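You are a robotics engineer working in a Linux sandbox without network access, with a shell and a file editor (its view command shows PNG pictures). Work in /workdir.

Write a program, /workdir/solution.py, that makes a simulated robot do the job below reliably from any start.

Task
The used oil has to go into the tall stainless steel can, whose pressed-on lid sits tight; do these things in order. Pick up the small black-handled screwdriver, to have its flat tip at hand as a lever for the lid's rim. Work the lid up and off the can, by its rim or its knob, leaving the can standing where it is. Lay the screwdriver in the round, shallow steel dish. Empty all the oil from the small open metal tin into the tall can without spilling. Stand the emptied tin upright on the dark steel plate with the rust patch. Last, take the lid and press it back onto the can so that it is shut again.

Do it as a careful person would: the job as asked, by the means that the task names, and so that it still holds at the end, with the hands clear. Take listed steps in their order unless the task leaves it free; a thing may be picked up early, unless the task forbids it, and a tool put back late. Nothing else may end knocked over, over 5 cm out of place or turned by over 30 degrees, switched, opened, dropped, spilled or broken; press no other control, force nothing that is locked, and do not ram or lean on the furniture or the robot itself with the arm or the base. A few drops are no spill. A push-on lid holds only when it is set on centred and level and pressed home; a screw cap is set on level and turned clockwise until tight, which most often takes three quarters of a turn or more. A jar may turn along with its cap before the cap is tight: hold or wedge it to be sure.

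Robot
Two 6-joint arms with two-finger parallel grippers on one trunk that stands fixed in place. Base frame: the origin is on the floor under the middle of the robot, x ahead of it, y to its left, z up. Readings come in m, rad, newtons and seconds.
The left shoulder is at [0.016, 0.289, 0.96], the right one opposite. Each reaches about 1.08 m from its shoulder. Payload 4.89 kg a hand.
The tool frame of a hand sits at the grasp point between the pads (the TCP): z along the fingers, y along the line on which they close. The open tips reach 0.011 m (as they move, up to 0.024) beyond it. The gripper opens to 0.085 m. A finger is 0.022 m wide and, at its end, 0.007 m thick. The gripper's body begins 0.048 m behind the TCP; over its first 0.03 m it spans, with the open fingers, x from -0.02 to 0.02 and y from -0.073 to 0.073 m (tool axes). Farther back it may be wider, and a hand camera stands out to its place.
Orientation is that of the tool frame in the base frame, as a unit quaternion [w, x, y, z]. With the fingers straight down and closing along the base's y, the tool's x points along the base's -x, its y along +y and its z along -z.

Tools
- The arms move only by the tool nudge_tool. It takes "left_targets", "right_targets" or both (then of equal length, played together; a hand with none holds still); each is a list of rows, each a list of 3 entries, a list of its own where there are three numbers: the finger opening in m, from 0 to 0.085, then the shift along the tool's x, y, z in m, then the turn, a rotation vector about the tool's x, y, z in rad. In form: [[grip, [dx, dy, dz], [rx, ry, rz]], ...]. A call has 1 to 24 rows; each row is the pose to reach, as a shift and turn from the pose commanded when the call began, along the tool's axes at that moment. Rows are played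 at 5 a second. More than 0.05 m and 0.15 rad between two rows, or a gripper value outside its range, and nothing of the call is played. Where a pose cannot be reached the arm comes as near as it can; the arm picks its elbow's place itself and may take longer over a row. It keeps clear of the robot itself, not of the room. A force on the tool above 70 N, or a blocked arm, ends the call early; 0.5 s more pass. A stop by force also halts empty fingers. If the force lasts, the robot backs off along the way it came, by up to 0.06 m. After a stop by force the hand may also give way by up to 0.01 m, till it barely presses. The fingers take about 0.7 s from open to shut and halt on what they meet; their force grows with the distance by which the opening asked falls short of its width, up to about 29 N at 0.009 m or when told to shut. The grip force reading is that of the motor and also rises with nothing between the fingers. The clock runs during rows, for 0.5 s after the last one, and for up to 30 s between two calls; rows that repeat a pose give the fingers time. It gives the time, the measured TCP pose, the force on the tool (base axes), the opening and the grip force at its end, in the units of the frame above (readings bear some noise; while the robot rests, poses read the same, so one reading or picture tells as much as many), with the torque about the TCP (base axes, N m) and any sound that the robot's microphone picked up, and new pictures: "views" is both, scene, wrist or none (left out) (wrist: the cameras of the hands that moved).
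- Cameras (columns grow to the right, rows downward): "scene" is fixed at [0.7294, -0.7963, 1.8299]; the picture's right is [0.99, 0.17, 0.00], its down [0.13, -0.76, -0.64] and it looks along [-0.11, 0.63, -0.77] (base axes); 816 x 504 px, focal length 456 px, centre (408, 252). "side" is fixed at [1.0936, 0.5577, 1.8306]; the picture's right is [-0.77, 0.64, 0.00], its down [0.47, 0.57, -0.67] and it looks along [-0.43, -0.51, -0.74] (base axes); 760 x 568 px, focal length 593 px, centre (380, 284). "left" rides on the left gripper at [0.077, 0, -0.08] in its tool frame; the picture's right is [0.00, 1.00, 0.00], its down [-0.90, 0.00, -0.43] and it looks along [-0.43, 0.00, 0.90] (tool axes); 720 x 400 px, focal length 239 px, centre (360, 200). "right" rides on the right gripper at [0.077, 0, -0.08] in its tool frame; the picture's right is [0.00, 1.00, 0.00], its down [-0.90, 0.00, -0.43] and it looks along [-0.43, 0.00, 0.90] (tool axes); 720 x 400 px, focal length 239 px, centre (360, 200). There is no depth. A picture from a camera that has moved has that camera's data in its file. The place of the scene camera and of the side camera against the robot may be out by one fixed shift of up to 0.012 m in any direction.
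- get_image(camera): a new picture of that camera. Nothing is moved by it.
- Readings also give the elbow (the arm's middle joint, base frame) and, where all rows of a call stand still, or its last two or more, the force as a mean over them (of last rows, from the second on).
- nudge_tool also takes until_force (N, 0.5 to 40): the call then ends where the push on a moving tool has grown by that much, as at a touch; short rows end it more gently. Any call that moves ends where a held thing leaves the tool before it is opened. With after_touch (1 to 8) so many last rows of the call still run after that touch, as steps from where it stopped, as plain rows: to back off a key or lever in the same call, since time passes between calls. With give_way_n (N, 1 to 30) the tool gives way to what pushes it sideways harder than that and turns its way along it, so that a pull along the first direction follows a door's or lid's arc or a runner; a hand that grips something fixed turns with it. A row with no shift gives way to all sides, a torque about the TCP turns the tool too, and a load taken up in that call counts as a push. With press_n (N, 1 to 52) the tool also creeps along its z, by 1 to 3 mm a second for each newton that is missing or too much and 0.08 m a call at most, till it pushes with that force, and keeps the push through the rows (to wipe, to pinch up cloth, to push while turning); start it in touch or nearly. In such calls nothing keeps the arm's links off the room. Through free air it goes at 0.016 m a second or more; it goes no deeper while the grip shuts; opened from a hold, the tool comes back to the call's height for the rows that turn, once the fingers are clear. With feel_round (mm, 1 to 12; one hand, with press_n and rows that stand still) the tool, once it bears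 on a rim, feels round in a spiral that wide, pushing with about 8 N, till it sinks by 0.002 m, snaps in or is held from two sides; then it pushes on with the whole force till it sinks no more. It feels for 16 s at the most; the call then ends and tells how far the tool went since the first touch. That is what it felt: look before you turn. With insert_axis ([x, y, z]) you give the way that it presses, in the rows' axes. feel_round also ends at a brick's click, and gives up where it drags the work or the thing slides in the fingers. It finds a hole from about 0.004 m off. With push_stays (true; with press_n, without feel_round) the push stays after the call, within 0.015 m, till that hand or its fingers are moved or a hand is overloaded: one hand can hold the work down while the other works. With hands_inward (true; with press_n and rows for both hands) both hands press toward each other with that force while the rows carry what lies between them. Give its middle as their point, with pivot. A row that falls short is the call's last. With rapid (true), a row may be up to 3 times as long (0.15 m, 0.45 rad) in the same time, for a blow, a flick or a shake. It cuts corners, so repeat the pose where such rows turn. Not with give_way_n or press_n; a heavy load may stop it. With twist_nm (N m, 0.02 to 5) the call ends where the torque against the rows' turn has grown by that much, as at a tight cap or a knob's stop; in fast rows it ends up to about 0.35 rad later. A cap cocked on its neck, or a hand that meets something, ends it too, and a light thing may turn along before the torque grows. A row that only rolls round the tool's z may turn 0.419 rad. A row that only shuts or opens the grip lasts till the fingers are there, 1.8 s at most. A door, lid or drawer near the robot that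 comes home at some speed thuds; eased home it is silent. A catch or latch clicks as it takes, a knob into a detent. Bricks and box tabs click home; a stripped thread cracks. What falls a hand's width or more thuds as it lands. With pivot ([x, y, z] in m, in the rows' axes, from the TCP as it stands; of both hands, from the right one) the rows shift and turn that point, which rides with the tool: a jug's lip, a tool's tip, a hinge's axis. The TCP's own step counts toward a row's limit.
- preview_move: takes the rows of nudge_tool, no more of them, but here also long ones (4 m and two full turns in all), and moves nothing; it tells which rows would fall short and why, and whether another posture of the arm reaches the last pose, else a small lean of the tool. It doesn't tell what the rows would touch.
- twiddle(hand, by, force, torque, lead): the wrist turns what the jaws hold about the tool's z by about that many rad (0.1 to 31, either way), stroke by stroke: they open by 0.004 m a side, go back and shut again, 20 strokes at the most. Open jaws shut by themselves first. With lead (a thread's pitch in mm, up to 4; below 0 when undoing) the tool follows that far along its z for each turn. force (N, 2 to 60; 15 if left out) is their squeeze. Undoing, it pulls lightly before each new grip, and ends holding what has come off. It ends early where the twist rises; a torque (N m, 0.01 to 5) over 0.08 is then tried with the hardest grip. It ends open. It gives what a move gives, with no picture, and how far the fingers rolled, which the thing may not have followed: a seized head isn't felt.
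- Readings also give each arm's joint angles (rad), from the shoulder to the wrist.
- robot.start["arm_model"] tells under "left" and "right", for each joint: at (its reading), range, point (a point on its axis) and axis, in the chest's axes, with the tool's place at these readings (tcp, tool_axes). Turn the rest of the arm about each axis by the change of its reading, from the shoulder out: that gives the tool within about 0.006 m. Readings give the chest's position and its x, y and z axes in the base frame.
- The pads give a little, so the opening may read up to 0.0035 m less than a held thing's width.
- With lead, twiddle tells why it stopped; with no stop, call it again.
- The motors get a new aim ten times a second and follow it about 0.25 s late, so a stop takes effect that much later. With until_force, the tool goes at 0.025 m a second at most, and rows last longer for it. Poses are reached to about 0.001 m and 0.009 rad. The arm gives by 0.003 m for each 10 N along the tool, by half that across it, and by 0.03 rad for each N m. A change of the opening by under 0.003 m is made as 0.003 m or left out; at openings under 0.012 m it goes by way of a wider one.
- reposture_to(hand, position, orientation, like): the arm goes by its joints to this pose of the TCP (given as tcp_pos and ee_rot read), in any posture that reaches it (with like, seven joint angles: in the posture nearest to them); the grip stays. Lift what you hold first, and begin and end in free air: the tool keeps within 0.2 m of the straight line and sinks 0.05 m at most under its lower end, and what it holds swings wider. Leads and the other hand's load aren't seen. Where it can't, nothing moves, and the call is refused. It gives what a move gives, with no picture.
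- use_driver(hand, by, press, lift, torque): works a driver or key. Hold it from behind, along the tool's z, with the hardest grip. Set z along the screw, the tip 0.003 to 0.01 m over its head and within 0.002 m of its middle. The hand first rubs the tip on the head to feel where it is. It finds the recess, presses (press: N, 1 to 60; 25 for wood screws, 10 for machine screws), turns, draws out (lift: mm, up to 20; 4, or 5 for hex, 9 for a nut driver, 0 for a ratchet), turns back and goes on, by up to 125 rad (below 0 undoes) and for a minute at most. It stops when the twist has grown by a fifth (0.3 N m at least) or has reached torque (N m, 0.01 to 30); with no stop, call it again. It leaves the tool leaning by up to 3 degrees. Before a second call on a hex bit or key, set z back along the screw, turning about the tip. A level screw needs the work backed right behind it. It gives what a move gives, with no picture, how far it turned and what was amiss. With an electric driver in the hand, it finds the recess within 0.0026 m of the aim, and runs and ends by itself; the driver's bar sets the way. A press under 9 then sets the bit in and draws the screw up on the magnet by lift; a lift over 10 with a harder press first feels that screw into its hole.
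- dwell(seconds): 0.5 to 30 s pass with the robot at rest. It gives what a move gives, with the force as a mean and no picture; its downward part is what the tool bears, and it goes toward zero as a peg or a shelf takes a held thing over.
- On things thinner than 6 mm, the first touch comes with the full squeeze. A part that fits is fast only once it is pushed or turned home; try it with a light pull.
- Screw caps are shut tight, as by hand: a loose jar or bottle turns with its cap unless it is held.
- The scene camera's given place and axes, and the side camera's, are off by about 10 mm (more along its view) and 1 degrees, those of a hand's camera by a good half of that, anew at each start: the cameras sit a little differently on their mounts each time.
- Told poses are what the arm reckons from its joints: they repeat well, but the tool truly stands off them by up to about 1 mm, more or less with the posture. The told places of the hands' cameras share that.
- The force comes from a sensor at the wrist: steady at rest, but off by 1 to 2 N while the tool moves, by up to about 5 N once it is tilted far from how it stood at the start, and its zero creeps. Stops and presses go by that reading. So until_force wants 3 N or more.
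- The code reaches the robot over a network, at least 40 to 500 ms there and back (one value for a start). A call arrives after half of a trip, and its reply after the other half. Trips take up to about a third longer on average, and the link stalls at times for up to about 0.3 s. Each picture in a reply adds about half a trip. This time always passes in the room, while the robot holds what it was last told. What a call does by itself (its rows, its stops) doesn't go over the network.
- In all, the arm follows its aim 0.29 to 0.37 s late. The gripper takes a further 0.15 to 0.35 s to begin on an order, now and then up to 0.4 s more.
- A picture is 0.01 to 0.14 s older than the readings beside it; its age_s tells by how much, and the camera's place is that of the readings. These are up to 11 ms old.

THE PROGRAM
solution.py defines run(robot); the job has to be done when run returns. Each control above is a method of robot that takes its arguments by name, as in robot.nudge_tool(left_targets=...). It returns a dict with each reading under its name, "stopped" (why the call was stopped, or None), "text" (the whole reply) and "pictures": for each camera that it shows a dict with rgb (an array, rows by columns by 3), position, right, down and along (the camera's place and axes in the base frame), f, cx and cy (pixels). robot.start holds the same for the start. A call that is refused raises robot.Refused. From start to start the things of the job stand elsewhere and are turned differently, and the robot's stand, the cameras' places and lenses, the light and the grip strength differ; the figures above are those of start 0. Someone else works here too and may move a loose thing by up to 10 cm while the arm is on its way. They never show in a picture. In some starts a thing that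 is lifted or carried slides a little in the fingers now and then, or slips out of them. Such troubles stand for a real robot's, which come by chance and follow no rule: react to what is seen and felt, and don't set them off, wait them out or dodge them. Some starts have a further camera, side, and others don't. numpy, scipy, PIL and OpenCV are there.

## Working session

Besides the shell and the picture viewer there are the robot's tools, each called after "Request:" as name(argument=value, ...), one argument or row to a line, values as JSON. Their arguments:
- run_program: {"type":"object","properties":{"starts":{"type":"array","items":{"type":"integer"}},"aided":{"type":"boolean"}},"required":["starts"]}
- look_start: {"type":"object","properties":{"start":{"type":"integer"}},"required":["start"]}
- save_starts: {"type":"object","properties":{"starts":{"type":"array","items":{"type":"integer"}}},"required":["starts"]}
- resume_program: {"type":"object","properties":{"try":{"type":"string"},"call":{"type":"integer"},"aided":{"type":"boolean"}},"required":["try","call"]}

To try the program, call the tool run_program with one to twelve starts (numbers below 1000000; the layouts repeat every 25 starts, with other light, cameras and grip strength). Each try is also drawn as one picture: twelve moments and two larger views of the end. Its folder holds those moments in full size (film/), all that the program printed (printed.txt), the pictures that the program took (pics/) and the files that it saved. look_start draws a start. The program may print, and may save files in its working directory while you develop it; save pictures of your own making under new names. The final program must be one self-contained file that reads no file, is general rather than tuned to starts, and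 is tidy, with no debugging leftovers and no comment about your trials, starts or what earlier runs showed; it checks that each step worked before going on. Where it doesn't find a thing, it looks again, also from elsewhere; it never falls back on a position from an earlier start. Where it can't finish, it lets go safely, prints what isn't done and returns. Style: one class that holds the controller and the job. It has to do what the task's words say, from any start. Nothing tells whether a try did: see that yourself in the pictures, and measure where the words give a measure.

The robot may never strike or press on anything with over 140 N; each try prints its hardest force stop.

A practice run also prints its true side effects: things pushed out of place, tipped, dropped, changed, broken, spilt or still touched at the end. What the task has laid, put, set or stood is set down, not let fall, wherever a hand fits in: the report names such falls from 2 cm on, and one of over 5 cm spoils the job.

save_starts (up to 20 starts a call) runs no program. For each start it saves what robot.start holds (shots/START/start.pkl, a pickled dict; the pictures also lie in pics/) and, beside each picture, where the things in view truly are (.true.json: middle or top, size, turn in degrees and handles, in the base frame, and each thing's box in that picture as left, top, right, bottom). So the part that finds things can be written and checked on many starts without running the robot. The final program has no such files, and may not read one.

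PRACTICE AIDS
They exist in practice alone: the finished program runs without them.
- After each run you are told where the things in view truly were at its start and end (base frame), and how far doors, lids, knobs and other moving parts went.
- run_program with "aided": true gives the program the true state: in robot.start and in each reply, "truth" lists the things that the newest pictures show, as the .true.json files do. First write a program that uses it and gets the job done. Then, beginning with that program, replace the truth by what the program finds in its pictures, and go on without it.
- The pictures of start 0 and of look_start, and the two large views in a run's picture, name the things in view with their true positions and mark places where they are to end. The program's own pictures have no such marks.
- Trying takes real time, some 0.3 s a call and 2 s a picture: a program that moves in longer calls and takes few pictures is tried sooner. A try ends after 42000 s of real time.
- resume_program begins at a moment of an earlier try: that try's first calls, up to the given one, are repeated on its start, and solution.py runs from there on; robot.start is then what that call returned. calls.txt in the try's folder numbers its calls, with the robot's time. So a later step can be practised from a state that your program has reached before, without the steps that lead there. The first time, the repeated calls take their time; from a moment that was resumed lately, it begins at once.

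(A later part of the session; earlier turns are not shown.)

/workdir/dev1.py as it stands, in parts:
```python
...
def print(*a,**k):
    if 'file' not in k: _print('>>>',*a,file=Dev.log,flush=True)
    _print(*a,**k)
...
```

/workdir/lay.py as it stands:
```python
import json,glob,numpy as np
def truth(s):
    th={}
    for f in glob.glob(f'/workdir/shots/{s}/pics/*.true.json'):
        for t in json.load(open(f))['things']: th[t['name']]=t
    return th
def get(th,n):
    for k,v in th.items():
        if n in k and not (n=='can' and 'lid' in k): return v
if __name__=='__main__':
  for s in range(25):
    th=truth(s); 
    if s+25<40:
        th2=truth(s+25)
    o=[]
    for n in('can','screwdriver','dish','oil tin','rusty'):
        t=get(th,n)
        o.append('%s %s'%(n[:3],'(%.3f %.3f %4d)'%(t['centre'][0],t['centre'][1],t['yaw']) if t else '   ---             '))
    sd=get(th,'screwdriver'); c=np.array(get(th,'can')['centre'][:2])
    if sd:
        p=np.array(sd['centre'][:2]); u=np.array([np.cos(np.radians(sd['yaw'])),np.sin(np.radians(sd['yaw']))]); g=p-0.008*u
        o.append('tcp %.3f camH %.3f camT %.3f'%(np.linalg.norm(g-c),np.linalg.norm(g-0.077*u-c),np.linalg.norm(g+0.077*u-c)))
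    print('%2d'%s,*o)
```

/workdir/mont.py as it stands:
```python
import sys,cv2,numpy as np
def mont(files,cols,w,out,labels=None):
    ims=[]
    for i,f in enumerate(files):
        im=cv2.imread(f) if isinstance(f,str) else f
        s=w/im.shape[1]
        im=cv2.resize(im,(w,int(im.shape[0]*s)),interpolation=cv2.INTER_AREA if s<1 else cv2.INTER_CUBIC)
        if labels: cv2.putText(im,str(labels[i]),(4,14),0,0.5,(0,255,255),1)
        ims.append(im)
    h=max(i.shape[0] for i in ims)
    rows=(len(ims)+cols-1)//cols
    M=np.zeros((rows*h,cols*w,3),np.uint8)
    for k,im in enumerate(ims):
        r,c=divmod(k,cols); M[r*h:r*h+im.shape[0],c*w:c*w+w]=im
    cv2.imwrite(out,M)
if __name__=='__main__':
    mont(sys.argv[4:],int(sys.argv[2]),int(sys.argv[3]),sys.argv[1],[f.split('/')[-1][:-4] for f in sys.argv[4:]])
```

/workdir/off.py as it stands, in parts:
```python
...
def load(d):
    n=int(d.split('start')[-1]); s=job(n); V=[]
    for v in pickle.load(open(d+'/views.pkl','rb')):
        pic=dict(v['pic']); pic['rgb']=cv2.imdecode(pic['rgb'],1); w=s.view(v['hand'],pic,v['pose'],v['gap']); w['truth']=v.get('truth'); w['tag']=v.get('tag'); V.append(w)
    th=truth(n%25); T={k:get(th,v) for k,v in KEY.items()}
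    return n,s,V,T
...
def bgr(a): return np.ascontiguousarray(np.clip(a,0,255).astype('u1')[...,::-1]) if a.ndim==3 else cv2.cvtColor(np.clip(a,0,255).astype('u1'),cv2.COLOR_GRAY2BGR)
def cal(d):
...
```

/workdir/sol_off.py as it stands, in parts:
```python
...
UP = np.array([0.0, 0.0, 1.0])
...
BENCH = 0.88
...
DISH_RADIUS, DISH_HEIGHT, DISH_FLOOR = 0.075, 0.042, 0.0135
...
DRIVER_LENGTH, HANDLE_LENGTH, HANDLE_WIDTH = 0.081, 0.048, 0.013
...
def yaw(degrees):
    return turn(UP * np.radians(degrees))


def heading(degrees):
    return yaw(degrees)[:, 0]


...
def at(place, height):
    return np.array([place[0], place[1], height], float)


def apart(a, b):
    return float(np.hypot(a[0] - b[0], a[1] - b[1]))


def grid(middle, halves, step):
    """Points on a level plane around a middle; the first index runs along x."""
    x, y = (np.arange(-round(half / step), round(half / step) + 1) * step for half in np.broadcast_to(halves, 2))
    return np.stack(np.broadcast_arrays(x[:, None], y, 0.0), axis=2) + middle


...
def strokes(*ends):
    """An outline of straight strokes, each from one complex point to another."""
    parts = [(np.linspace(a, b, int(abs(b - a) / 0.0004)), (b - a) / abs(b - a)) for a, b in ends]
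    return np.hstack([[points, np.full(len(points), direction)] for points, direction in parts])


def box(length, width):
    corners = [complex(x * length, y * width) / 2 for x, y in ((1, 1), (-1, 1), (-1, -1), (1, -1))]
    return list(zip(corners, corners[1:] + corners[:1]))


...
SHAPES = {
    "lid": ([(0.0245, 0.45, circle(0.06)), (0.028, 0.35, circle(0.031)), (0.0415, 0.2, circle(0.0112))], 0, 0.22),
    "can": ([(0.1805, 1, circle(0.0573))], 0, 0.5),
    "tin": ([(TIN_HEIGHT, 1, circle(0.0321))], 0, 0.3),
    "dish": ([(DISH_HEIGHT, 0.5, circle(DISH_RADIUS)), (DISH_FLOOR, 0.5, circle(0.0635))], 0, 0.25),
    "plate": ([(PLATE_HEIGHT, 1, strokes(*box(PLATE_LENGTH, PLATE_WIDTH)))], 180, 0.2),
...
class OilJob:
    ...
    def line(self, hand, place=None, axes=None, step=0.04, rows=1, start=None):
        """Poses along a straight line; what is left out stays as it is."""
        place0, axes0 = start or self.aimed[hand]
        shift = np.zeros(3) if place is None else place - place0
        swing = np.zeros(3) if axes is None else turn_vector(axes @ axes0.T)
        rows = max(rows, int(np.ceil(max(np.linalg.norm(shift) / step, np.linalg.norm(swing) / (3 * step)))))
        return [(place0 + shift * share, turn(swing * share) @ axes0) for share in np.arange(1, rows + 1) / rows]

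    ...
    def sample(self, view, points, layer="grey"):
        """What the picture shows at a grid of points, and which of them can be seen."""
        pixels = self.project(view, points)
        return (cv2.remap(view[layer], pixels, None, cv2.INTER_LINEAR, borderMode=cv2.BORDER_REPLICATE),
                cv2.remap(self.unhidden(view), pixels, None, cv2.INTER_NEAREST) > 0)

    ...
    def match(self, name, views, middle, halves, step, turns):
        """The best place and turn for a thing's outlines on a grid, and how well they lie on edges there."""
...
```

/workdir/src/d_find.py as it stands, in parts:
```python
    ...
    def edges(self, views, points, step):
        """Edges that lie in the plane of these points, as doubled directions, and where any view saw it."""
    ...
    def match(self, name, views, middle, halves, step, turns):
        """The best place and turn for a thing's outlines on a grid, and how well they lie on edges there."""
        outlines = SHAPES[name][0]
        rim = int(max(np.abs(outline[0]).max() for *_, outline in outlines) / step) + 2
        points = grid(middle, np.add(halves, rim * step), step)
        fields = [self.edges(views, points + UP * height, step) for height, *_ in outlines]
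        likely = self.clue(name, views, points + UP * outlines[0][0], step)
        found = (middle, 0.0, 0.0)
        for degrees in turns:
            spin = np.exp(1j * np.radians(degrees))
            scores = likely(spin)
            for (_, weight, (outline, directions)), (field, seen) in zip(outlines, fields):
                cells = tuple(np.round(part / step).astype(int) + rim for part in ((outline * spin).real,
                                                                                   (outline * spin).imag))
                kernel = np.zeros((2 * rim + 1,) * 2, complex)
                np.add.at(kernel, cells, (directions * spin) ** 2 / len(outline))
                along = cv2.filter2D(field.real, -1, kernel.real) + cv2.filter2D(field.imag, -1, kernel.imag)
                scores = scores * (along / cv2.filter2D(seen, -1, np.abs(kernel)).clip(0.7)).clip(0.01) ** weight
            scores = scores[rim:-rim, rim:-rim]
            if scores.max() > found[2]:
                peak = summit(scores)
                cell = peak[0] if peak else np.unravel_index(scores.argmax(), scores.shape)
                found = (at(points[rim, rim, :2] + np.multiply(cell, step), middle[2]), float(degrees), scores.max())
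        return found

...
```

```bash
cd /workdir && cat > sd.py <<'E'
"screwdriver detector variants"
from off import *
from multiprocessing import Pool
cv2.setNumThreads(1)
def mk(s,var):
    def clue(name,views,points,step):
        inside=(points[...,0]>s.corner[0]+0.012)&(points[...,1]<s.corner[1]-0.012)
        if s.hole is not None: inside=inside&(np.linalg.norm(points[...,:2]-s.hole[:2],axis=2)>0.03)
        if step<0.001: return lambda spin: inside
        colours,seen=s.colours(views,points)
        layer=cv2.GaussianBlur(np.where(seen,(-colours[...,1]).clip(None,var['clip']),var['clip']).astype('f4'),(0,0),0.002/step)
        def c(spin):
            g=lambda spots:[np.roll(layer,(-round(p.real),-round(p.imag)),(0,1)) for p in np.multiply(spots,spin/step)]
            on=np.min(g([-0.016,0,0.016]),axis=0)
            k=lambda spots,f=np.max:((on-f(g(spots),axis=0))/var['en']).clip(0,1)
            if var['k']=='A': return k(strokes(*box(0.068,0.028))[0,::16])*inside*seen
            x=np.array([-0.018,-0.006,0.006,0.018])
            tip=k([0.032+0.008j,0.032-0.008j,0.032]); l=k(x+0.013j,np.mean); r=k(x-0.013j,np.mean); b=k([-0.033])
            t=tip*np.maximum(l,r)*(0.5+0.5*np.minimum(l,r))*(0.7+0.3*b)
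            if var.get('abs'): t=t*(on/var['abs']).clip(0,1)**2
            return t*inside*seen
        return c
    return clue
VARS=eval(sys.argv[1])
def one(d):
    n,s,V,T=cal(d); out=[]
    sets=[(i,[v],v['tag'][1],0.15,v) for i,v in enumerate(V) if v['tag'] and v['tag'][0]=='screwdriver' and v['gap']>0.05 and v['tool'][0][2]>0.97]
    sets.append((9,V[:10],np.array([0.74,0,BENCH]),(0.24,0.68),V[10]))
    if '035_start3' in d: sets.append((27,V[18:28],np.array([0.74,0,BENCH]),(0.24,0.68),V[17]))
    for i,vs,mid,half,v in sets:
        s.places=dict(v['tag'][2]); t=v['truth'].get('screwdriver') if i!=9 else T['screwdriver']
        if t is None: continue
        c=np.array(t['centre'])-heading(t['yaw'])*0.0165; z=c[2]-0.0065; z=BENCH if z<BENCH+0.005 else BENCH+DISH_FLOOR
        if apart(c,mid)>0.14 and len(vs)==1: continue
        row=[]
        for var in VARS:
            s.clue=mk(s,var); s.hole=None
            p,a,sc=s.match('screwdriver',vs,at(c,z),0.012,0.002,range(0,360,6)); flip=abs((a-t['yaw']+180)%360-180)>30
            s.hole=c; pf,af,sf=s.match('screwdriver',vs,at(mid,z),half,0.002,range(0,360,6))
            row.append((-sc if flip else sc,sf,pf))
        out.append((d[5:8]+':%d:%d'%(n,i),z>BENCH,len(vs)>1,row))
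    return out
if __name__=='__main__':
    dirs=[d for p in sys.argv[2:] for d in sorted(glob.glob(p))]
    R=sum(Pool(2).map(one,dirs,1),[]); pickle.dump(R,open('v/sd.pkl','wb'))
    for k,var in enumerate(VARS):
        print(var)
        for lab,sel in (('bench',lambda r:not r[1] and not r[2]),('dish',lambda r:r[1]),('survey',lambda r:r[2])):
            r=[x for x in R if sel(x)]
            t=sorted(r,key=lambda x:x[3][k][0]); f=sorted(r,key=lambda x:-x[3][k][1])
            print('  ',lab,len(r),'low',*['%s %.2f|'%(x[0],x[3][k][0]) for x in t[:5]],'med %.2f'%t[len(t)//2][3][k][0])
            print('      false',*['%s %.2f %s|'%(x[0],x[3][k][1],x[3][k][2][:2].round(2)) for x in f[:3]])
E
nproc; time python3 sd.py "[dict(k='A',clip=1.0,en=0.35),dict(k='B',clip=1.0,en=0.35),dict(k='B',clip=1.5,en=0.45,abs=0.8)]" 'runs/035*' 'runs/031*'
```

```text
2
{'k': 'A', 'clip': 1.0, 'en': 0.35}
   bench 36 low 035:3:13 -0.37| 035:18:12 -0.00| 035:3:14 -0.00| 035:3:15 -0.00| 035:3:16 -0.00| med 0.49
      false 035:3:13 0.32 [ 0.69 -0.47]| 035:3:16 0.22 [ 0.69 -0.51]| 035:3:10 0.15 [ 0.62 -0.43]|
   dish 31 low 035:19:19 -0.20| 035:21:17 0.08| 035:19:18 0.10| 035:19:16 0.10| 035:19:17 0.17| med 0.43
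      false 035:23:16 0.26 [ 0.75 -0.59]| 031:3:14 0.25 [ 0.6  -0.43]| 031:3:36 0.24 [ 0.61 -0.43]|
   survey 25 low 035:3:27 0.10| 035:23:9 0.29| 035:19:9 0.44| 031:13:9 0.44| 031:4:9 0.46| med 0.51
      false 031:10:9 0.22 [0.76 0.54]| 035:15:9 0.19 [ 0.62 -0.65]| 035:2:9 0.18 [0.76 0.5 ]|
{'k': 'B', 'clip': 1.0, 'en': 0.35}
   bench 36 low 035:3:13 -0.40| 035:3:16 0.28| 035:3:14 0.28| 035:3:15 0.29| 035:18:12 0.37| med 0.53
      false 031:13:10 0.41 [ 0.71 -0.28]| 031:8:10 0.35 [ 0.64 -0.17]| 035:3:13 0.32 [ 0.68 -0.47]|
   dish 31 low 031:3:32 -0.32| 035:23:16 0.33| 031:1:14 0.35| 035:19:18 0.36| 031:12:16 0.39| med 0.49
      false 031:3:32 0.39 [ 0.58 -0.44]| 031:3:34 0.38 [ 0.6  -0.43]| 031:3:14 0.37 [ 0.6  -0.43]|
   survey 25 low 035:3:27 0.36| 035:19:9 0.45| 031:13:9 0.45| 031:4:9 0.46| 031:14:9 0.46| med 0.51
      false 031:10:9 0.28 [0.76 0.54]| 035:16:9 0.26 [ 0.7  -0.45]| 031:6:9 0.25 [ 0.73 -0.51]|
{'k': 'B', 'clip': 1.5, 'en': 0.45, 'abs': 0.8}
   bench 36 low 035:20:10 -0.39| 035:3:15 0.17| 035:3:14 0.19| 035:3:13 0.21| 035:3:16 0.22| med 0.43
      false 031:13:10 0.37 [ 0.71 -0.28]| 031:4:10 0.30 [0.58 0.06]| 031:8:10 0.29 [ 0.64 -0.17]|
   dish 31 low 031:3:32 -0.14| 035:21:18 0.11| 035:19:19 0.13| 031:1:14 0.23| 035:23:16 0.26| med 0.41
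      false 035:19:17 0.27 [ 0.74 -0.42]| 035:21:22 0.24 [ 0.88 -0.49]| 035:21:24 0.23 [ 0.88 -0.48]|
   survey 25 low 035:3:27 0.19| 031:14:9 0.22| 031:13:9 0.22| 035:14:9 0.23| 031:8:9 0.25| med 0.32
      false 035:18:9 0.24 [0.97 0.1 ]| 035:17:9 0.23 [0.97 0.15]| 031:10:9 0.23 [ 0.65 -0.63]|
real	3m18.103s
user	6m23.759s
sys	0m3.137s
```

```bash
cd /workdir && cat > crops.py <<'E'
from off import *
exec(open('sd.py').read().split('VARS=')[0].split('cv2.setNumThreads(1)')[1])
ims=[];lab=[]
for a in sys.argv[1:]:
    r,n,i,*xy=a.split(':'); _,s,V,T=cal(f'runs/{r}_start{n}'); v=V[int(i)]; s.places=dict(v['tag'][2]); t=v['truth']['screwdriver']
    c=np.array(t['centre'])-heading(t['yaw'])*0.0165; z=BENCH if c[2]<BENCH+0.012 else BENCH+DISH_FLOOR
    s.clue=mk(s,dict(k='B',clip=1.0,en=0.35)); s.hole=None
    if xy: s.hole=c; p,d,sc=s.match('screwdriver',[v],np.array([float(xy[0]),float(xy[1]),z]),0.012,0.002,range(0,360,6))
    else: p,d,sc=s.match('screwdriver',[v],at(c,z),0.006,0.002,[t['yaw']])
    g=grid([0,0,0],(0.025,0.075),0.0005); P=p+UP*0.0065+g[...,1:2]*heading(d)+g[...,0:1]*heading(d-90)
    f,seen=s.sample(v,P,'rgb'); f=f*np.exp(np.log(150)-s.wood[v['hand']].mean()); 
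    ims.append(bgr(f)); lab.append(a[1:12]+(' F' if xy else '')+' %.2f'%sc)
mont(ims,4,360,'v/a.png',lab)
E
python3 crops.py 035:3:10 035:3:12 035:3:13 035:3:14 035:3:16 035:18:12 035:20:10 035:20:13 035:23:10 031:3:32 035:23:16 031:1:14 035:19:18 035:19:19 035:21:17 035:21:18 031:13:10:0.71:-0.28 031:8:10:0.64:-0.17 035:3:13:0.68:-0.47 031:3:32:0.58:-0.44 031:3:34:0.6:-0.43 031:3:14:0.6:-0.43 031:4:10:0.58:0.06 035:23:16:0.75:-0.59
```

```text
(no output)
```

View /workdir/v/a.png

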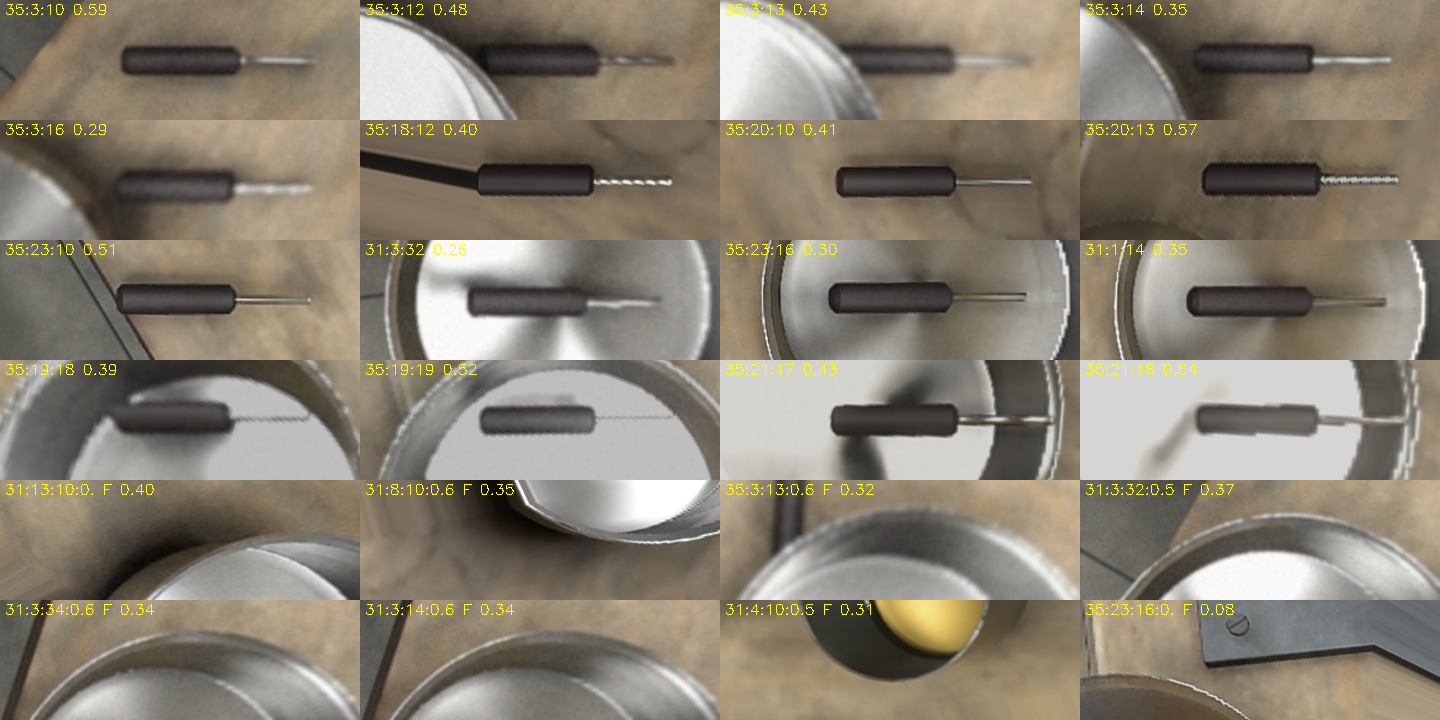

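```bash
cd /workdir && python3 - <<'E'
import re
p='src/d_find.py'; t=open(p).read()
t=t.replace("""        fields = [self.edges(views, points + UP * height, step) for height, *_ in outlines]
""","""        fields = {height: self.edges(views, points + UP * height, step) for height in {line[0] for line in outlines}}
""").replace("""            for (_, weight, (outline, directions)), (field, seen) in zip(outlines, fields):
""","""            for height, weight, (outline, directions) in outlines:
                field, seen = fields[height]
""")
open(p,'w').write(t)
t=open('sd.py').read()
t=t.replace("            x=np.array([-0.018","            if var['k']=='C': return k(strokes(*box(0.068,0.028))[0,::16],np.mean)*inside*seen\n            if var['k']=='M': return k(strokes(*box(0.068,0.028))[0,::16],lambda a,axis:np.sort(a,axis=0)[-var['n']])*inside*seen\n            x=np.array([-0.018")
t=t.replace("s.clue=mk(s,var); s.hole=None","s.clue=mk(s,var); s.hole=None; SHAPES['screwdriver']=(parts(var),360,0.2); TU=range(0,360,var.get('st',6))").replace("range(0,360,6)","TU")
t=t.replace("VARS=eval","""def parts(var):
    L,W,h=HANDLE_LENGTH,HANDLE_WIDTH,HANDLE_WIDTH/2; b=box(L,W); w=var['w']; q=var.get('q',0.002)
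    return [(h,w[0],strokes(b[0])),(h,w[0],strokes(b[2])),(h,w[1],strokes(b[1],b[3])),(h,w[2],strokes(*((L/2+sd,DRIVER_LENGTH-L/2+sd) for sd in (-q*1j,q*1j))))]
VARS=eval""")
open('sd.py','w').write(t)
E
time python3 sd.py "[dict(k='C',clip=1.0,en=0.35,w=(0.27,0.21,0.25),st=5),dict(k='M',n=8,clip=1.0,en=0.3,w=(0.27,0.21,0.25),st=5)]" 'runs/035*' 'runs/031_start[138]' 'runs/031_start1[03]'
```

```text
{'k': 'C', 'clip': 1.0, 'en': 0.35, 'w': (0.27, 0.21, 0.25), 'st': 5}
   bench 29 low 035:3:12 -0.38| 035:3:13 -0.35| 035:21:10 0.31| 035:14:10 0.32| 035:3:16 0.33| med 0.46
      false 035:18:13 0.29 [ 0.86 -0.13]| 035:20:10 0.26 [ 0.8  -0.19]| 035:20:13 0.25 [ 0.92 -0.05]|
   dish 26 low 035:19:19 0.25| 031:1:14 0.26| 035:23:16 0.26| 031:13:14 0.30| 035:19:18 0.31| med 0.43
      false 035:21:16 0.38 [ 0.77 -0.4 ]| 035:21:18 0.30 [ 0.77 -0.41]| 035:19:18 0.25 [ 0.72 -0.4 ]|
   survey 18 low 035:3:27 0.37| 031:13:9 0.39| 035:14:9 0.40| 035:21:9 0.41| 031:10:9 0.43| med 0.49
      false 031:13:9 0.24 [0.91 0.01]| 035:18:9 0.21 [ 0.86 -0.13]| 035:15:9 0.20 [ 0.66 -0.56]|
{'k': 'M', 'n': 8, 'clip': 1.0, 'en': 0.3, 'w': (0.27, 0.21, 0.25), 'st': 5}
   bench 29 low 035:3:12 -0.38| 035:3:13 -0.35| 035:3:14 -0.22| 035:3:15 0.23| 035:3:16 0.25| med 0.46
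      false 035:18:13 0.29 [ 0.86 -0.13]| 035:20:13 0.25 [ 0.92 -0.05]| 035:20:10 0.24 [ 0.8  -0.19]|
   dish 26 low 035:19:19 0.25| 031:1:14 0.26| 035:23:16 0.26| 031:13:14 0.30| 035:19:18 0.31| med 0.43
      false 035:21:16 0.38 [ 0.77 -0.4 ]| 035:21:18 0.30 [ 0.77 -0.41]| 035:19:18 0.25 [ 0.72 -0.4 ]|
   survey 18 low 035:3:27 0.37| 031:13:9 0.39| 035:14:9 0.40| 035:21:9 0.41| 035:23:9 0.43| med 0.49
      false 031:13:9 0.24 [0.91 0.01]| 035:18:9 0.21 [ 0.86 -0.13]| 035:15:9 0.20 [ 0.66 -0.56]|
real	6m16.881s
user	12m5.466s
sys	0m9.061s
```

```bash
cd /workdir && python3 - <<'E'
t=open('crops.py').read()
t=t.replace("s.clue=mk(s,dict(k='B',clip=1.0,en=0.35)); s.hole=None","var=dict(k='C',clip=1.0,en=0.35,w=(0.27,0.21,0.25)); s.clue=mk(s,var); s.hole=None; SHAPES['screwdriver']=(parts(var),360,0.2)").replace("range(0,360,6)","range(0,360,5)").replace("[t['yaw']])","[t['yaw'],t['yaw']+180])")
open('crops.py','w').write(t)
E
python3 crops.py 035:3:12 035:3:13 035:21:10 035:14:10 035:18:13:0.86:-0.13 035:20:10:0.8:-0.19 035:20:13:0.92:-0.05 035:21:16:0.77:-0.4 035:21:18:0.77:-0.41 035:19:18:0.72:-0.4 035:19:19 031:13:14
```

```text
(no output)
```

View /workdir/v/a.png

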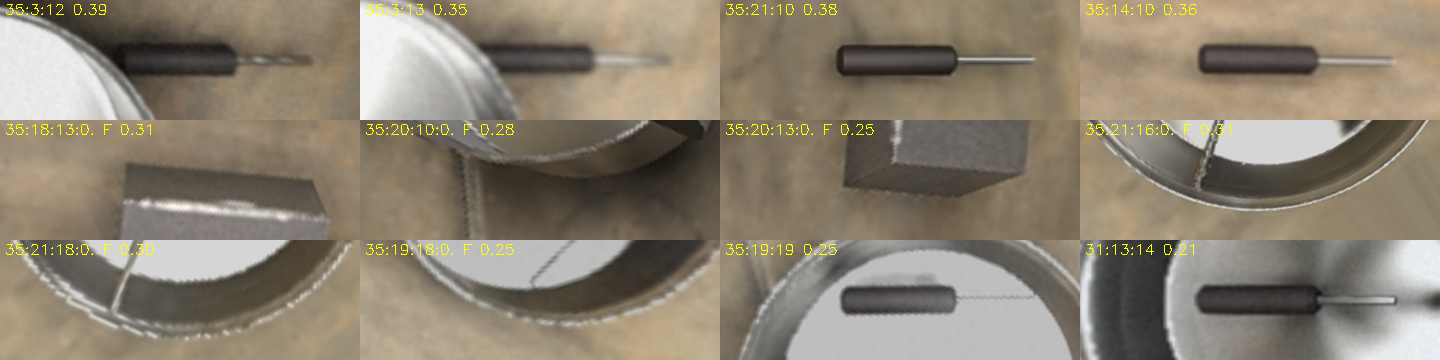

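```bash
cd /workdir && cat > sd2.py <<'E'
"collect screwdriver candidates with their strips"
from off import *
from multiprocessing import Pool
cv2.setNumThreads(1)
def clue(s):
    def f(name,views,points,step):
        inside=(points[...,0]>s.corner[0]+0.012)&(points[...,1]<s.corner[1]-0.012)
        if step<0.001: return lambda spin: inside
        colours,seen=s.colours(views,points)
        layer=cv2.GaussianBlur(np.where(seen,(-colours[...,1]).clip(None,1),1).astype('f4'),(0,0),0.002/step)
        def c(spin):
            g=lambda spots:[np.roll(layer,(-round(p.real),-round(p.imag)),(0,1)) for p in np.multiply(spots,spin/step)]
            return ((np.min(g([-0.016,0,0.016]),axis=0)-np.mean(g(strokes(*box(0.068,0.028))[0,::16]),axis=0))/0.35).clip(0,1)*inside*seen
        return c
    return f
def perturn(s,views,middle,halves,step,turns):
    name='screwdriver'; h,_,(outline,directions)=SHAPES[name][0][0]
    rim=int(np.abs(outline).max()/step)+2; points=grid(middle,np.add(halves,rim*step),step)
    field,seen=s.edges(views,points+UP*h,step); likely=s.clue(name,views,points+UP*h,step); out=[]
    for d in turns:
        spin=np.exp(1j*np.radians(d)); cells=tuple(np.round(p/step).astype(int)+rim for p in ((outline*spin).real,(outline*spin).imag))
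        k=np.zeros((2*rim+1,)*2,complex); np.add.at(k,cells,(directions*spin)**2/len(outline))
        a=cv2.filter2D(field.real,-1,k.real)+cv2.filter2D(field.imag,-1,k.imag)
        sc=(likely(spin)*(a/cv2.filter2D(seen,-1,np.abs(k)).clip(0.7)).clip(0.01))[rim:-rim,rim:-rim]
        c=np.unravel_index(sc.argmax(),sc.shape); out.append((at(points[rim,rim,:2]+np.multiply(c,step),middle[2]),d,sc.max()))
    return out
def one(d):
    n,s,V,T=cal(d); out=[]; s.clue=clue(s)
    sets=[(i,[v],v['tag'][1],0.15,v) for i,v in enumerate(V) if v['tag'] and v['tag'][0]=='screwdriver' and v['gap']>0.05 and v['tool'][0][2]>0.97]
    sets+=[(i,[v],at(v['tag'][1],BENCH),0.15,v) for i,v in enumerate(V) if v['tag'] and v['tag'][0] in('dish','tin','plate') and v['tool'][0][2]>0.97 and '035' in d]
    sets.append((9,V[:10],np.array([0.74,0,BENCH]),(0.24,0.68),V[10]))
    if '035_start3' in d: sets.append((27,V[18:28],np.array([0.74,0,BENCH]),(0.24,0.68),V[17]))
    for i,vs,mid,half,v in sets:
        s.places=dict(v['tag'][2]); t=v['truth'].get('screwdriver') if i!=9 else T['screwdriver']
        if t is None: continue
        c=np.array(t['centre'])-heading(t['yaw'])*0.0165; z=c[2]-0.0065; z=BENCH if z<BENCH+0.005 else BENCH+DISH_FLOOR
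        there=v['tag'][0]=='screwdriver' and (apart(c,mid)<0.14 or len(vs)>1)
        if not there: z=BENCH
        C=perturn(s,vs,at(mid,z),half,0.002,range(0,360,6)); sc=np.array([x[2] for x in C])
        keep=[k for k in np.argsort(-sc) if sc[k]>=sc[k-1] and sc[k]>=sc[(k+1)%60]][:8]; cand=[]
        for k in keep:
            p,a,f=s.match('screwdriver',vs,C[k][0],0.004,0.0005,C[k][1]+np.arange(-5,5.1))
            strip,seen=s.colours(vs,grid([0,0,0],(0.06,0.012),0.0005)@yaw(a).T+p+UP*0.0065)
            near=apart(p,c)<0.012; da=abs((a-t['yaw']+180)%360-180)
            cand.append(dict(p=p,a=a,coarse=sc[k],fine=f,strip=strip.astype('f2'),seen=seen,kind='T' if near and da<10 else 'flip' if near and da>170 else 'near' if apart(p,c)<0.03 else 'F',err=(p-c)[:2]*1e3))
        out.append((d[6:8]+':%d:%d'%(n,i),there,z>BENCH,len(vs)>1,cand))
    return out
if __name__=='__main__':
    dirs=[d for p in sys.argv[2:] for d in sorted(glob.glob(p))]
    R=sum(Pool(2).map(one,dirs,1),[]); pickle.dump(R,open(sys.argv[1],'wb'))
    print(len(R),'missing',[r[0] for r in R if r[1] and not any(c['kind']=='T' for c in r[4])])
    print('rank',np.bincount([[c['kind'] for c in r[4]].index('T') for r in R if any(c['kind']=='T' for c in r[4])]))
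E
time python3 sd2.py v/sd2.pkl 'runs/035*' 'runs/031*'
```

```text
159 missing []
rank [86  7  2]
real	3m12.544s
user	6m9.812s
sys	0m3.372s
```

```bash
cd /workdir && cat > sd3.py <<'E'
import pickle,numpy as np,cv2,sys
R=pickle.load(open('v/sd2.pkl','rb'))+sum((pickle.load(open(f,'rb')) for f in sys.argv[1:]),[])
x=np.arange(-120,121)*0.5; y=np.arange(-24,25)*0.5
def feats(strip):
    strip=strip.astype('f4'); g=strip[...,1]; H=g[abs(x)<20]
    core=H[:,abs(y)<=5].mean(1)
    sides=[((H[:,(sg*y>=8)&(sg*y<=10)].min(1)-H[:,(sg*y>=0)&(sg*y<=5.5)].mean(1))/0.3).clip(0,1).mean() for sg in (-1,1)]
    end=((g[(x>26)&(x<30)][:,(abs(y)>=3.5)&(abs(y)<=6)].mean(0).min()-g[(x>17)&(x<22)][:,abs(y)<5].mean())/0.3).clip(0,1)
    prof=strip[(x>28)&(x<54)].mean(0); bend=np.abs(prof[6:]+prof[:-6]-2*prof[3:-3]).max(1); yy=y[3:-3]
    a,b=bend[abs(yy)<=3].mean(),bend[abs(yy)>=5].mean(); shaft=a/(a+b+0.02)
    return dict(l=min(sides),r=max(sides),end=end,shaft=shaft,a=a,b=b,dark=-core.mean())
def score(c):
    f=feats(c['strip']); c['f']=f
    return (f['l']*f['r']*f['end'])**(1/3)*f['shaft']
for r in R:
    for c in r[4]: c['s']=score(c)
show=lambda r,c:'%s%s %s s%.2f c%.2f f%.2f %s'%(r[0],'d' if r[2] else 's' if r[3] else '',c['kind'],c['s'],c['coarse'],c['fine'],' '.join('%s %.2f'%kv for kv in c['f'].items()))
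T=sorted([(r,c) for r in R for c in r[4] if c['kind']=='T'],key=lambda q:q[1]['s']); F=sorted([(r,c) for r in R for c in r[4] if c['kind']!='T'],key=lambda q:-q[1]['s'])
for q in T[:10]: print(show(*q))
print('median',T[len(T)//2][1]['s'])
for q in F[:8]: print(show(*q),q[1]['p'][:2].round(2))
for q in [q for q in F if q[1]['kind']=='F'][:6]: print(show(*q),q[1]['p'][:2].round(2))
print('wrong',[r[0] for r in R if r[1] and max(r[4],key=lambda c:c['s'])['kind']!='T'])
E
python3 sd3.py
```

```text
35:19:16d T s0.00 c0.62 f0.65 l 0.94 r 0.95 end 0.00 shaft 0.94 a 0.68 b 0.03 dark 0.90
31:12:16d T s0.00 c0.40 f0.72 l 0.91 r 0.97 end 0.00 shaft 0.96 a 0.78 b 0.01 dark 0.99
31:3:31 T s0.00 c0.44 f0.34 l 0.72 r 0.74 end 0.00 shaft 0.00 a 0.00 b 0.00 dark 0.53
31:3:32d T s0.00 c0.56 f0.67 l 0.95 r 1.00 end 0.00 shaft 0.90 a 0.35 b 0.02 dark 0.67
31:13:14d T s0.28 c0.45 f0.59 l 0.98 r 0.99 end 0.03 shaft 0.89 a 0.35 b 0.02 dark 0.92
31:2:18 T s0.32 c0.33 f0.28 l 0.98 r 0.98 end 0.22 shaft 0.54 a 0.09 b 0.06 dark 1.15
31:4:14d T s0.43 c0.49 f0.62 l 0.98 r 0.98 end 0.12 shaft 0.89 a 0.25 b 0.01 dark 0.83
31:2:20 T s0.43 c0.36 f0.28 l 0.95 r 0.97 end 0.37 shaft 0.61 a 0.09 b 0.04 dark 1.15
35:2:9s T s0.64 c0.57 f0.48 l 0.99 r 1.00 end 1.00 shaft 0.64 a 0.08 b 0.03 dark 0.71
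31:14:9s T s0.64 c0.49 f0.44 l 1.00 r 1.00 end 1.00 shaft 0.64 a 0.06 b 0.01 dark 0.58
median 0.86330944
35:16:24 F s0.86 c0.36 f0.35 l 0.95 r 1.00 end 1.00 shaft 0.88 a 0.30 b 0.02 dark 0.71 [0.59 0.58]
31:3:35 near s0.77 c0.51 f0.50 l 0.85 r 0.87 end 1.00 shaft 0.85 a 0.20 b 0.01 dark 0.75 [ 0.62 -0.5 ]
35:16:24 F s0.69 c0.37 f0.36 l 0.72 r 1.00 end 0.70 shaft 0.87 a 0.31 b 0.03 dark 0.64 [0.58 0.56]
31:3:15 near s0.66 c0.42 f0.43 l 0.71 r 0.92 end 0.75 shaft 0.84 a 0.16 b 0.01 dark 0.81 [ 0.62 -0.5 ]
31:8:10 F s0.58 c0.43 f0.34 l 0.84 r 1.00 end 1.00 shaft 0.61 a 0.05 b 0.01 dark 1.18 [ 0.64 -0.17]
31:12:10 flip s0.47 c0.44 f0.49 l 1.00 r 1.00 end 1.00 shaft 0.47 a 0.03 b 0.01 dark 0.83 [ 0.71 -0.21]
35:15:21 F s0.46 c0.45 f0.32 l 0.68 r 1.00 end 0.43 shaft 0.69 a 0.11 b 0.03 dark 0.53 [0.92 0.48]
31:2:14d flip s0.45 c0.38 f0.42 l 1.00 r 1.00 end 1.00 shaft 0.45 a 0.03 b 0.01 dark 0.87 [ 0.73 -0.53]
35:16:24 F s0.86 c0.36 f0.35 l 0.95 r 1.00 end 1.00 shaft 0.88 a 0.30 b 0.02 dark 0.71 [0.59 0.58]
35:16:24 F s0.69 c0.37 f0.36 l 0.72 r 1.00 end 0.70 shaft 0.87 a 0.31 b 0.03 dark 0.64 [0.58 0.56]
31:8:10 F s0.58 c0.43 f0.34 l 0.84 r 1.00 end 1.00 shaft 0.61 a 0.05 b 0.01 dark 1.18 [ 0.64 -0.17]
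35:15:21 F s0.46 c0.45 f0.32 l 0.68 r 1.00 end 0.43 shaft 0.69 a 0.11 b 0.03 dark 0.53 [0.92 0.48]
31:14:9s F s0.45 c0.28 f0.19 l 0.40 r 0.96 end 1.00 shaft 0.62 a 0.09 b 0.03 dark 0.56 [ 0.73 -0.5 ]
31:6:9s F s0.45 c0.30 f0.21 l 0.34 r 0.92 end 1.00 shaft 0.66 a 0.16 b 0.06 dark 0.57 [ 0.74 -0.52]
wrong ['35:19:16', '31:12:16', '31:3:32']
```

```bash
cd /workdir && sed -i "s|return (f\['l'\]\*f\['r'\]\*f\['end'\])\*\*(1/3)\*f\['shaft'\]|return f['l']*f['r']*f['shaft']*c['fine']|" sd3.py && python3 sd3.py && python3 - <<'E'
import pickle,numpy as np,cv2
from mont import mont
R=pickle.load(open('/workdir/v/sd2.pkl','rb')); ims=[];lab=[]
for n,k in (('35:16:24','F'),('31:8:10','F'),('35:15:21','F'),('31:12:10','flip'),('31:2:14','flip'),('31:3:31','T'),('31:2:18','T'),('35:2:9','T'),('31:14:9','T'),('35:3:13','T')):
    r=[r for r in R if r[0]==n][0]
    for c in [c for c in r[4] if c['kind']==k][:2 if k=='F' else 1]:
        ims.append(np.ascontiguousarray((np.exp(c['strip'].astype('f4'))*np.array([170,140,110])).clip(0,255).astype('u1').transpose(1,0,2)[...,::-1])); lab.append(n+k)
mont(ims,4,360,'/workdir/v/a.png',lab)
E
```

```text
31:3:31 T s0.00 c0.44 f0.34 l 0.72 r 0.74 end 0.00 shaft 0.00 a 0.00 b 0.00 dark 0.53
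31:2:18 T s0.14 c0.33 f0.28 l 0.98 r 0.98 end 0.22 shaft 0.54 a 0.09 b 0.06 dark 1.15
31:2:20 T s0.16 c0.36 f0.28 l 0.95 r 0.97 end 0.37 shaft 0.61 a 0.09 b 0.04 dark 1.15
35:3:27s T s0.22 c0.41 f0.40 l 0.80 r 0.90 end 1.00 shaft 0.75 a 0.10 b 0.01 dark 0.73
35:3:16 T s0.27 c0.43 f0.55 l 0.64 r 0.90 end 0.89 shaft 0.86 a 0.22 b 0.01 dark 0.71
31:14:9s T s0.28 c0.49 f0.44 l 1.00 r 1.00 end 1.00 shaft 0.64 a 0.06 b 0.01 dark 0.58
35:2:9s T s0.31 c0.57 f0.48 l 0.99 r 1.00 end 1.00 shaft 0.64 a 0.08 b 0.03 dark 0.71
35:14:9s T s0.31 c0.51 f0.45 l 1.00 r 1.00 end 1.00 shaft 0.69 a 0.07 b 0.01 dark 0.58
35:3:13 T s0.32 c0.41 f0.43 l 0.97 r 1.00 end 1.00 shaft 0.76 a 0.09 b 0.01 dark 0.69
35:21:17d T s0.32 c0.43 f0.57 l 0.68 r 0.90 end 1.00 shaft 0.93 a 0.57 b 0.03 dark 0.92
median 0.5338756900817022
31:3:35 near s0.31 c0.51 f0.50 l 0.85 r 0.87 end 1.00 shaft 0.85 a 0.20 b 0.01 dark 0.75 [ 0.62 -0.5 ]
35:16:24 F s0.29 c0.36 f0.35 l 0.95 r 1.00 end 1.00 shaft 0.88 a 0.30 b 0.02 dark 0.71 [0.59 0.58]
31:8:10 F s0.29 c0.51 f0.45 l 0.82 r 0.90 end 0.00 shaft 0.88 a 0.34 b 0.03 dark 1.14 [ 0.66 -0.17]
31:3:15 near s0.23 c0.42 f0.43 l 0.71 r 0.92 end 0.75 shaft 0.84 a 0.16 b 0.01 dark 0.81 [ 0.62 -0.5 ]
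31:12:10 flip s0.23 c0.44 f0.49 l 1.00 r 1.00 end 1.00 shaft 0.47 a 0.03 b 0.01 dark 0.83 [ 0.71 -0.21]
35:16:24 F s0.23 c0.37 f0.36 l 0.72 r 1.00 end 0.70 shaft 0.87 a 0.31 b 0.03 dark 0.64 [0.58 0.56]
35:15:21 F s0.22 c0.42 f0.33 l 0.87 r 1.00 end 0.00 shaft 0.77 a 0.13 b 0.02 dark 0.60 [0.92 0.29]
35:21:24d F s0.21 c0.45 f0.40 l 0.81 r 0.99 end 0.00 shaft 0.67 a 0.05 b 0.01 dark 0.84 [ 0.85 -0.51]
35:16:24 F s0.29 c0.36 f0.35 l 0.95 r 1.00 end 1.00 shaft 0.88 a 0.30 b 0.02 dark 0.71 [0.59 0.58]
31:8:10 F s0.29 c0.51 f0.45 l 0.82 r 0.90 end 0.00 shaft 0.88 a 0.34 b 0.03 dark 1.14 [ 0.66 -0.17]
35:16:24 F s0.23 c0.37 f0.36 l 0.72 r 1.00 end 0.70 shaft 0.87 a 0.31 b 0.03 dark 0.64 [0.58 0.56]
35:15:21 F s0.22 c0.42 f0.33 l 0.87 r 1.00 end 0.00 shaft 0.77 a 0.13 b 0.02 dark 0.60 [0.92 0.29]
35:21:24d F s0.21 c0.45 f0.40 l 0.81 r 0.99 end 0.00 shaft 0.67 a 0.05 b 0.01 dark 0.84 [ 0.85 -0.51]
35:21:24d F s0.19 c0.57 f0.46 l 0.89 r 0.95 end 0.02 shaft 0.48 a 0.03 b 0.01 dark 0.96 [ 0.88 -0.48]
wrong []
```

View /workdir/v/a.png

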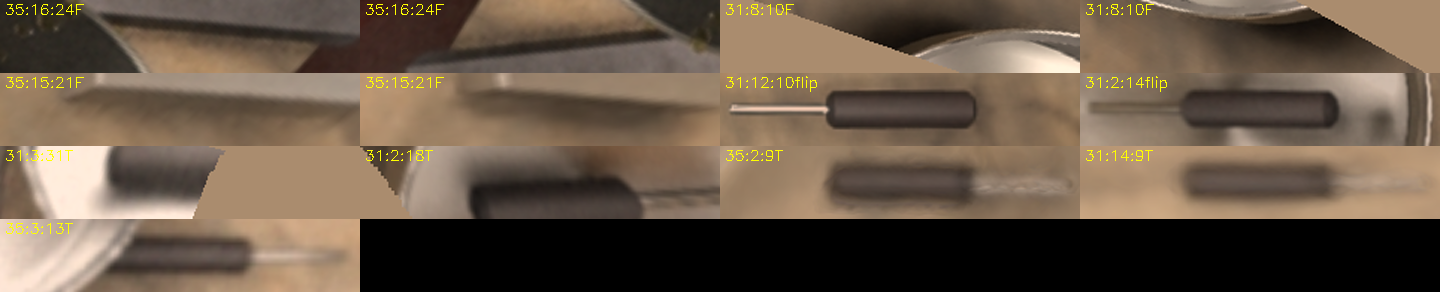

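```bash
cd /workdir && python3 - <<'E'
t=open('sd3.py').read()
t=t.replace("H[:,(sg*y>=0)&(sg*y<=5.5)].mean(1))/0.3)","H[:,abs(y)<=5].max(1))/0.2)").replace("a+b+0.02","a+b+0.04").replace("f['shaft']*c['fine']","f['shaft']*c['fine']*c['seen'][x>-24].mean()**4")
open('sd3.py','w').write(t)
E
python3 sd3.py
```

```text
31:3:31 T s0.00 c0.44 f0.34 l 0.14 r 0.67 end 0.00 shaft 0.00 a 0.00 b 0.00 dark 0.53
35:18:10 T s0.01 c0.52 f0.60 l 0.01 r 0.83 end 1.00 shaft 0.84 a 0.36 b 0.03 dark 0.84
35:3:17 T s0.01 c0.49 f0.62 l 0.01 r 1.00 end 1.00 shaft 0.86 a 0.31 b 0.01 dark 0.80
35:16:12 T s0.01 c0.56 f0.63 l 0.01 r 1.00 end 1.00 shaft 0.84 a 0.35 b 0.03 dark 0.94
35:3:16 T s0.01 c0.43 f0.55 l 0.05 r 0.46 end 0.89 shaft 0.80 a 0.22 b 0.01 dark 0.71
31:2:20 T s0.01 c0.36 f0.28 l 0.09 r 0.83 end 0.37 shaft 0.54 a 0.09 b 0.04 dark 1.15
31:8:10 T s0.01 c0.58 f0.65 l 0.02 r 0.90 end 1.00 shaft 0.88 a 0.57 b 0.04 dark 0.78
31:2:18 T s0.01 c0.33 f0.28 l 0.13 r 0.84 end 0.22 shaft 0.48 a 0.09 b 0.06 dark 1.15
35:17:9s T s0.02 c0.60 f0.60 l 0.04 r 0.79 end 1.00 shaft 0.87 a 0.34 b 0.01 dark 0.70
35:2:10 T s0.02 c0.71 f0.75 l 0.04 r 0.85 end 0.60 shaft 0.88 a 0.41 b 0.01 dark 0.77
median 0.3298725696305076
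35:19:17d flip s0.14 c0.48 f0.46 l 1.00 r 1.00 end 0.67 shaft 0.30 a 0.03 b 0.02 dark 0.80 [ 0.78 -0.41]
31:12:10 flip s0.13 c0.44 f0.49 l 0.77 r 0.99 end 1.00 shaft 0.35 a 0.03 b 0.01 dark 0.83 [ 0.71 -0.21]
35:18:13 F s0.13 c0.44 f0.35 l 0.91 r 0.98 end 0.11 shaft 0.42 a 0.07 b 0.05 dark 0.51 [ 0.86 -0.09]
35:19:19d flip s0.13 c0.44 f0.48 l 1.00 r 1.00 end 1.00 shaft 0.26 a 0.02 b 0.02 dark 0.57 [ 0.78 -0.41]
35:18:19 F s0.12 c0.45 f0.31 l 0.81 r 0.88 end 0.19 shaft 0.55 a 0.07 b 0.02 dark 0.68 [ 0.68 -0.4 ]
31:3:34d flip s0.12 c0.40 f0.40 l 0.92 r 1.00 end 0.04 shaft 0.33 a 0.03 b 0.03 dark 0.85 [ 0.61 -0.49]
35:14:10 flip s0.12 c0.47 f0.48 l 1.00 r 1.00 end 1.00 shaft 0.24 a 0.02 b 0.01 dark 0.72 [ 0.72 -0.22]
31:14:10 flip s0.12 c0.48 f0.48 l 0.99 r 1.00 end 1.00 shaft 0.24 a 0.02 b 0.01 dark 0.73 [ 0.72 -0.22]
35:18:13 F s0.13 c0.44 f0.35 l 0.91 r 0.98 end 0.11 shaft 0.42 a 0.07 b 0.05 dark 0.51 [ 0.86 -0.09]
35:18:19 F s0.12 c0.45 f0.31 l 0.81 r 0.88 end 0.19 shaft 0.55 a 0.07 b 0.02 dark 0.68 [ 0.68 -0.4 ]
35:7:15 F s0.11 c0.42 f0.31 l 0.90 r 0.91 end 0.18 shaft 0.43 a 0.04 b 0.01 dark 0.62 [ 0.68 -0.32]
35:15:15 F s0.10 c0.45 f0.32 l 0.78 r 0.94 end 0.17 shaft 0.45 a 0.05 b 0.02 dark 0.56 [ 0.71 -0.47]
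35:14:15 F s0.10 c0.41 f0.30 l 0.89 r 0.95 end 0.09 shaft 0.41 a 0.04 b 0.01 dark 0.64 [ 0.74 -0.36]
35:2:15 F s0.10 c0.41 f0.31 l 0.79 r 0.86 end 0.39 shaft 0.49 a 0.05 b 0.02 dark 0.58 [ 0.73 -0.47]
wrong ['35:16:12', '35:17:9', '35:3:12', '35:3:16', '35:3:17', '31:8:10']
```

```bash
cd /workdir && python3 - <<'E'
t=open('sd3.py').read()
t=t.replace("((H[:,(sg*y>=8)&(sg*y<=10)].min(1)-H[:,abs(y)<=5].max(1))/0.2)","((H[:,(sg*y>=9)&(sg*y<=11)].mean(1)-H[:,(sg*y>=0)&(sg*y<=5)].mean(1))/0.35)")
open('sd3.py','w').write(t)
E
python3 sd3.py; python3 - <<'E'
import pickle,numpy as np
R=pickle.load(open('/workdir/v/sd2.pkl','rb'))
y=np.arange(-24,25)*0.5; x=np.arange(-120,121)*0.5
for n in ('35:18:10','35:16:12','31:8:10','35:2:10'):
    c=[c for r in R if r[0]==n for c in r[4] if c['kind']=='T'][0]; print(n,c['err'].round(1),(c['strip'][abs(x)<20][...,1].astype('f4').mean(0)[::2]*10).round().astype(int))
E
```

```text
31:3:31 T s0.00 c0.44 f0.34 l 0.71 r 0.74 end 0.00 shaft 0.00 a 0.00 b 0.00 dark 0.53
31:2:18 T s0.13 c0.33 f0.28 l 0.99 r 0.99 end 0.22 shaft 0.48 a 0.09 b 0.06 dark 1.15
31:2:20 T s0.14 c0.36 f0.28 l 0.98 r 0.98 end 0.37 shaft 0.54 a 0.09 b 0.04 dark 1.15
35:3:27s T s0.22 c0.41 f0.40 l 0.87 r 0.98 end 1.00 shaft 0.65 a 0.10 b 0.01 dark 0.73
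31:14:9s T s0.23 c0.49 f0.44 l 1.00 r 1.00 end 1.00 shaft 0.53 a 0.06 b 0.01 dark 0.58
35:14:9s T s0.26 c0.51 f0.45 l 1.00 r 1.00 end 1.00 shaft 0.57 a 0.07 b 0.01 dark 0.58
35:2:9s T s0.27 c0.57 f0.48 l 1.00 r 1.00 end 1.00 shaft 0.55 a 0.08 b 0.03 dark 0.71
35:3:13 T s0.27 c0.41 f0.43 l 0.97 r 1.00 end 1.00 shaft 0.65 a 0.09 b 0.01 dark 0.69
31:2:9s T s0.28 c0.57 f0.48 l 1.00 r 1.00 end 1.00 shaft 0.59 a 0.09 b 0.02 dark 0.73
35:16:9s T s0.30 c0.56 f0.51 l 1.00 r 1.00 end 1.00 shaft 0.58 a 0.07 b 0.01 dark 0.76
median 0.49732980668818716
31:3:35 near s0.38 c0.51 f0.50 l 0.96 r 1.00 end 1.00 shaft 0.78 a 0.20 b 0.01 dark 0.75 [ 0.62 -0.5 ]
31:3:15 near s0.31 c0.42 f0.43 l 0.97 r 1.00 end 0.75 shaft 0.76 a 0.16 b 0.01 dark 0.81 [ 0.62 -0.5 ]
35:16:24 F s0.28 c0.36 f0.35 l 0.95 r 1.00 end 1.00 shaft 0.83 a 0.30 b 0.02 dark 0.71 [0.59 0.58]
35:3:12 near s0.27 c0.51 f0.43 l 0.74 r 0.96 end 0.00 shaft 0.90 a 0.48 b 0.01 dark 1.04 [ 0.65 -0.42]
35:16:24 F s0.22 c0.37 f0.36 l 0.74 r 1.00 end 0.70 shaft 0.83 a 0.31 b 0.03 dark 0.64 [0.58 0.56]
31:13:10 F s0.22 c0.46 f0.36 l 0.83 r 0.94 end 0.00 shaft 0.80 a 0.25 b 0.02 dark 1.22 [ 0.69 -0.28]
35:15:21 F s0.20 c0.42 f0.33 l 0.89 r 1.00 end 0.00 shaft 0.69 a 0.13 b 0.02 dark 0.60 [0.92 0.29]
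35:3:10 F s0.19 c0.44 f0.37 l 0.75 r 0.79 end 0.00 shaft 0.85 a 0.34 b 0.02 dark 0.71 [ 0.62 -0.43]
35:16:24 F s0.28 c0.36 f0.35 l 0.95 r 1.00 end 1.00 shaft 0.83 a 0.30 b 0.02 dark 0.71 [0.59 0.58]
35:16:24 F s0.22 c0.37 f0.36 l 0.74 r 1.00 end 0.70 shaft 0.83 a 0.31 b 0.03 dark 0.64 [0.58 0.56]
31:13:10 F s0.22 c0.46 f0.36 l 0.83 r 0.94 end 0.00 shaft 0.80 a 0.25 b 0.02 dark 1.22 [ 0.69 -0.28]
35:15:21 F s0.20 c0.42 f0.33 l 0.89 r 1.00 end 0.00 shaft 0.69 a 0.13 b 0.02 dark 0.60 [0.92 0.29]
35:3:10 F s0.19 c0.44 f0.37 l 0.75 r 0.79 end 0.00 shaft 0.85 a 0.34 b 0.02 dark 0.71 [ 0.62 -0.43]
35:3:12 F s0.18 c0.45 f0.39 l 0.71 r 0.79 end 0.00 shaft 0.84 a 0.38 b 0.03 dark 0.74 [ 0.62 -0.43]
wrong []
35:18:10 [ 0.9 -0.8] [ -2  -2  -3  -3  -3  -3  -7 -11  -9  -6  -5  -5  -6  -7  -9 -11 -12 -14
 -14  -6  -5  -5  -6  -5  -5]
35:16:12 [0.  0.3] [ -4  -4  -5  -6  -7 -10 -14 -14 -13 -12 -10  -9  -7  -6  -6  -8  -9 -11
 -10  -5  -3  -3  -3  -2  -2]
31:8:10 [-1.4  0. ] [ -2  -3  -4  -4  -4  -5 -11 -14 -13 -11  -9  -7  -5  -5  -4  -5  -7 -10
  -8  -2  -2  -2  -2  -1  -1]
35:2:10 [-0.4  0.1] [ -3  -3  -4  -4  -5  -6 -10 -13 -12 -10  -8  -6  -5  -5  -5  -6  -8 -11
  -7  -3  -2  -2  -2  -2  -2]
```

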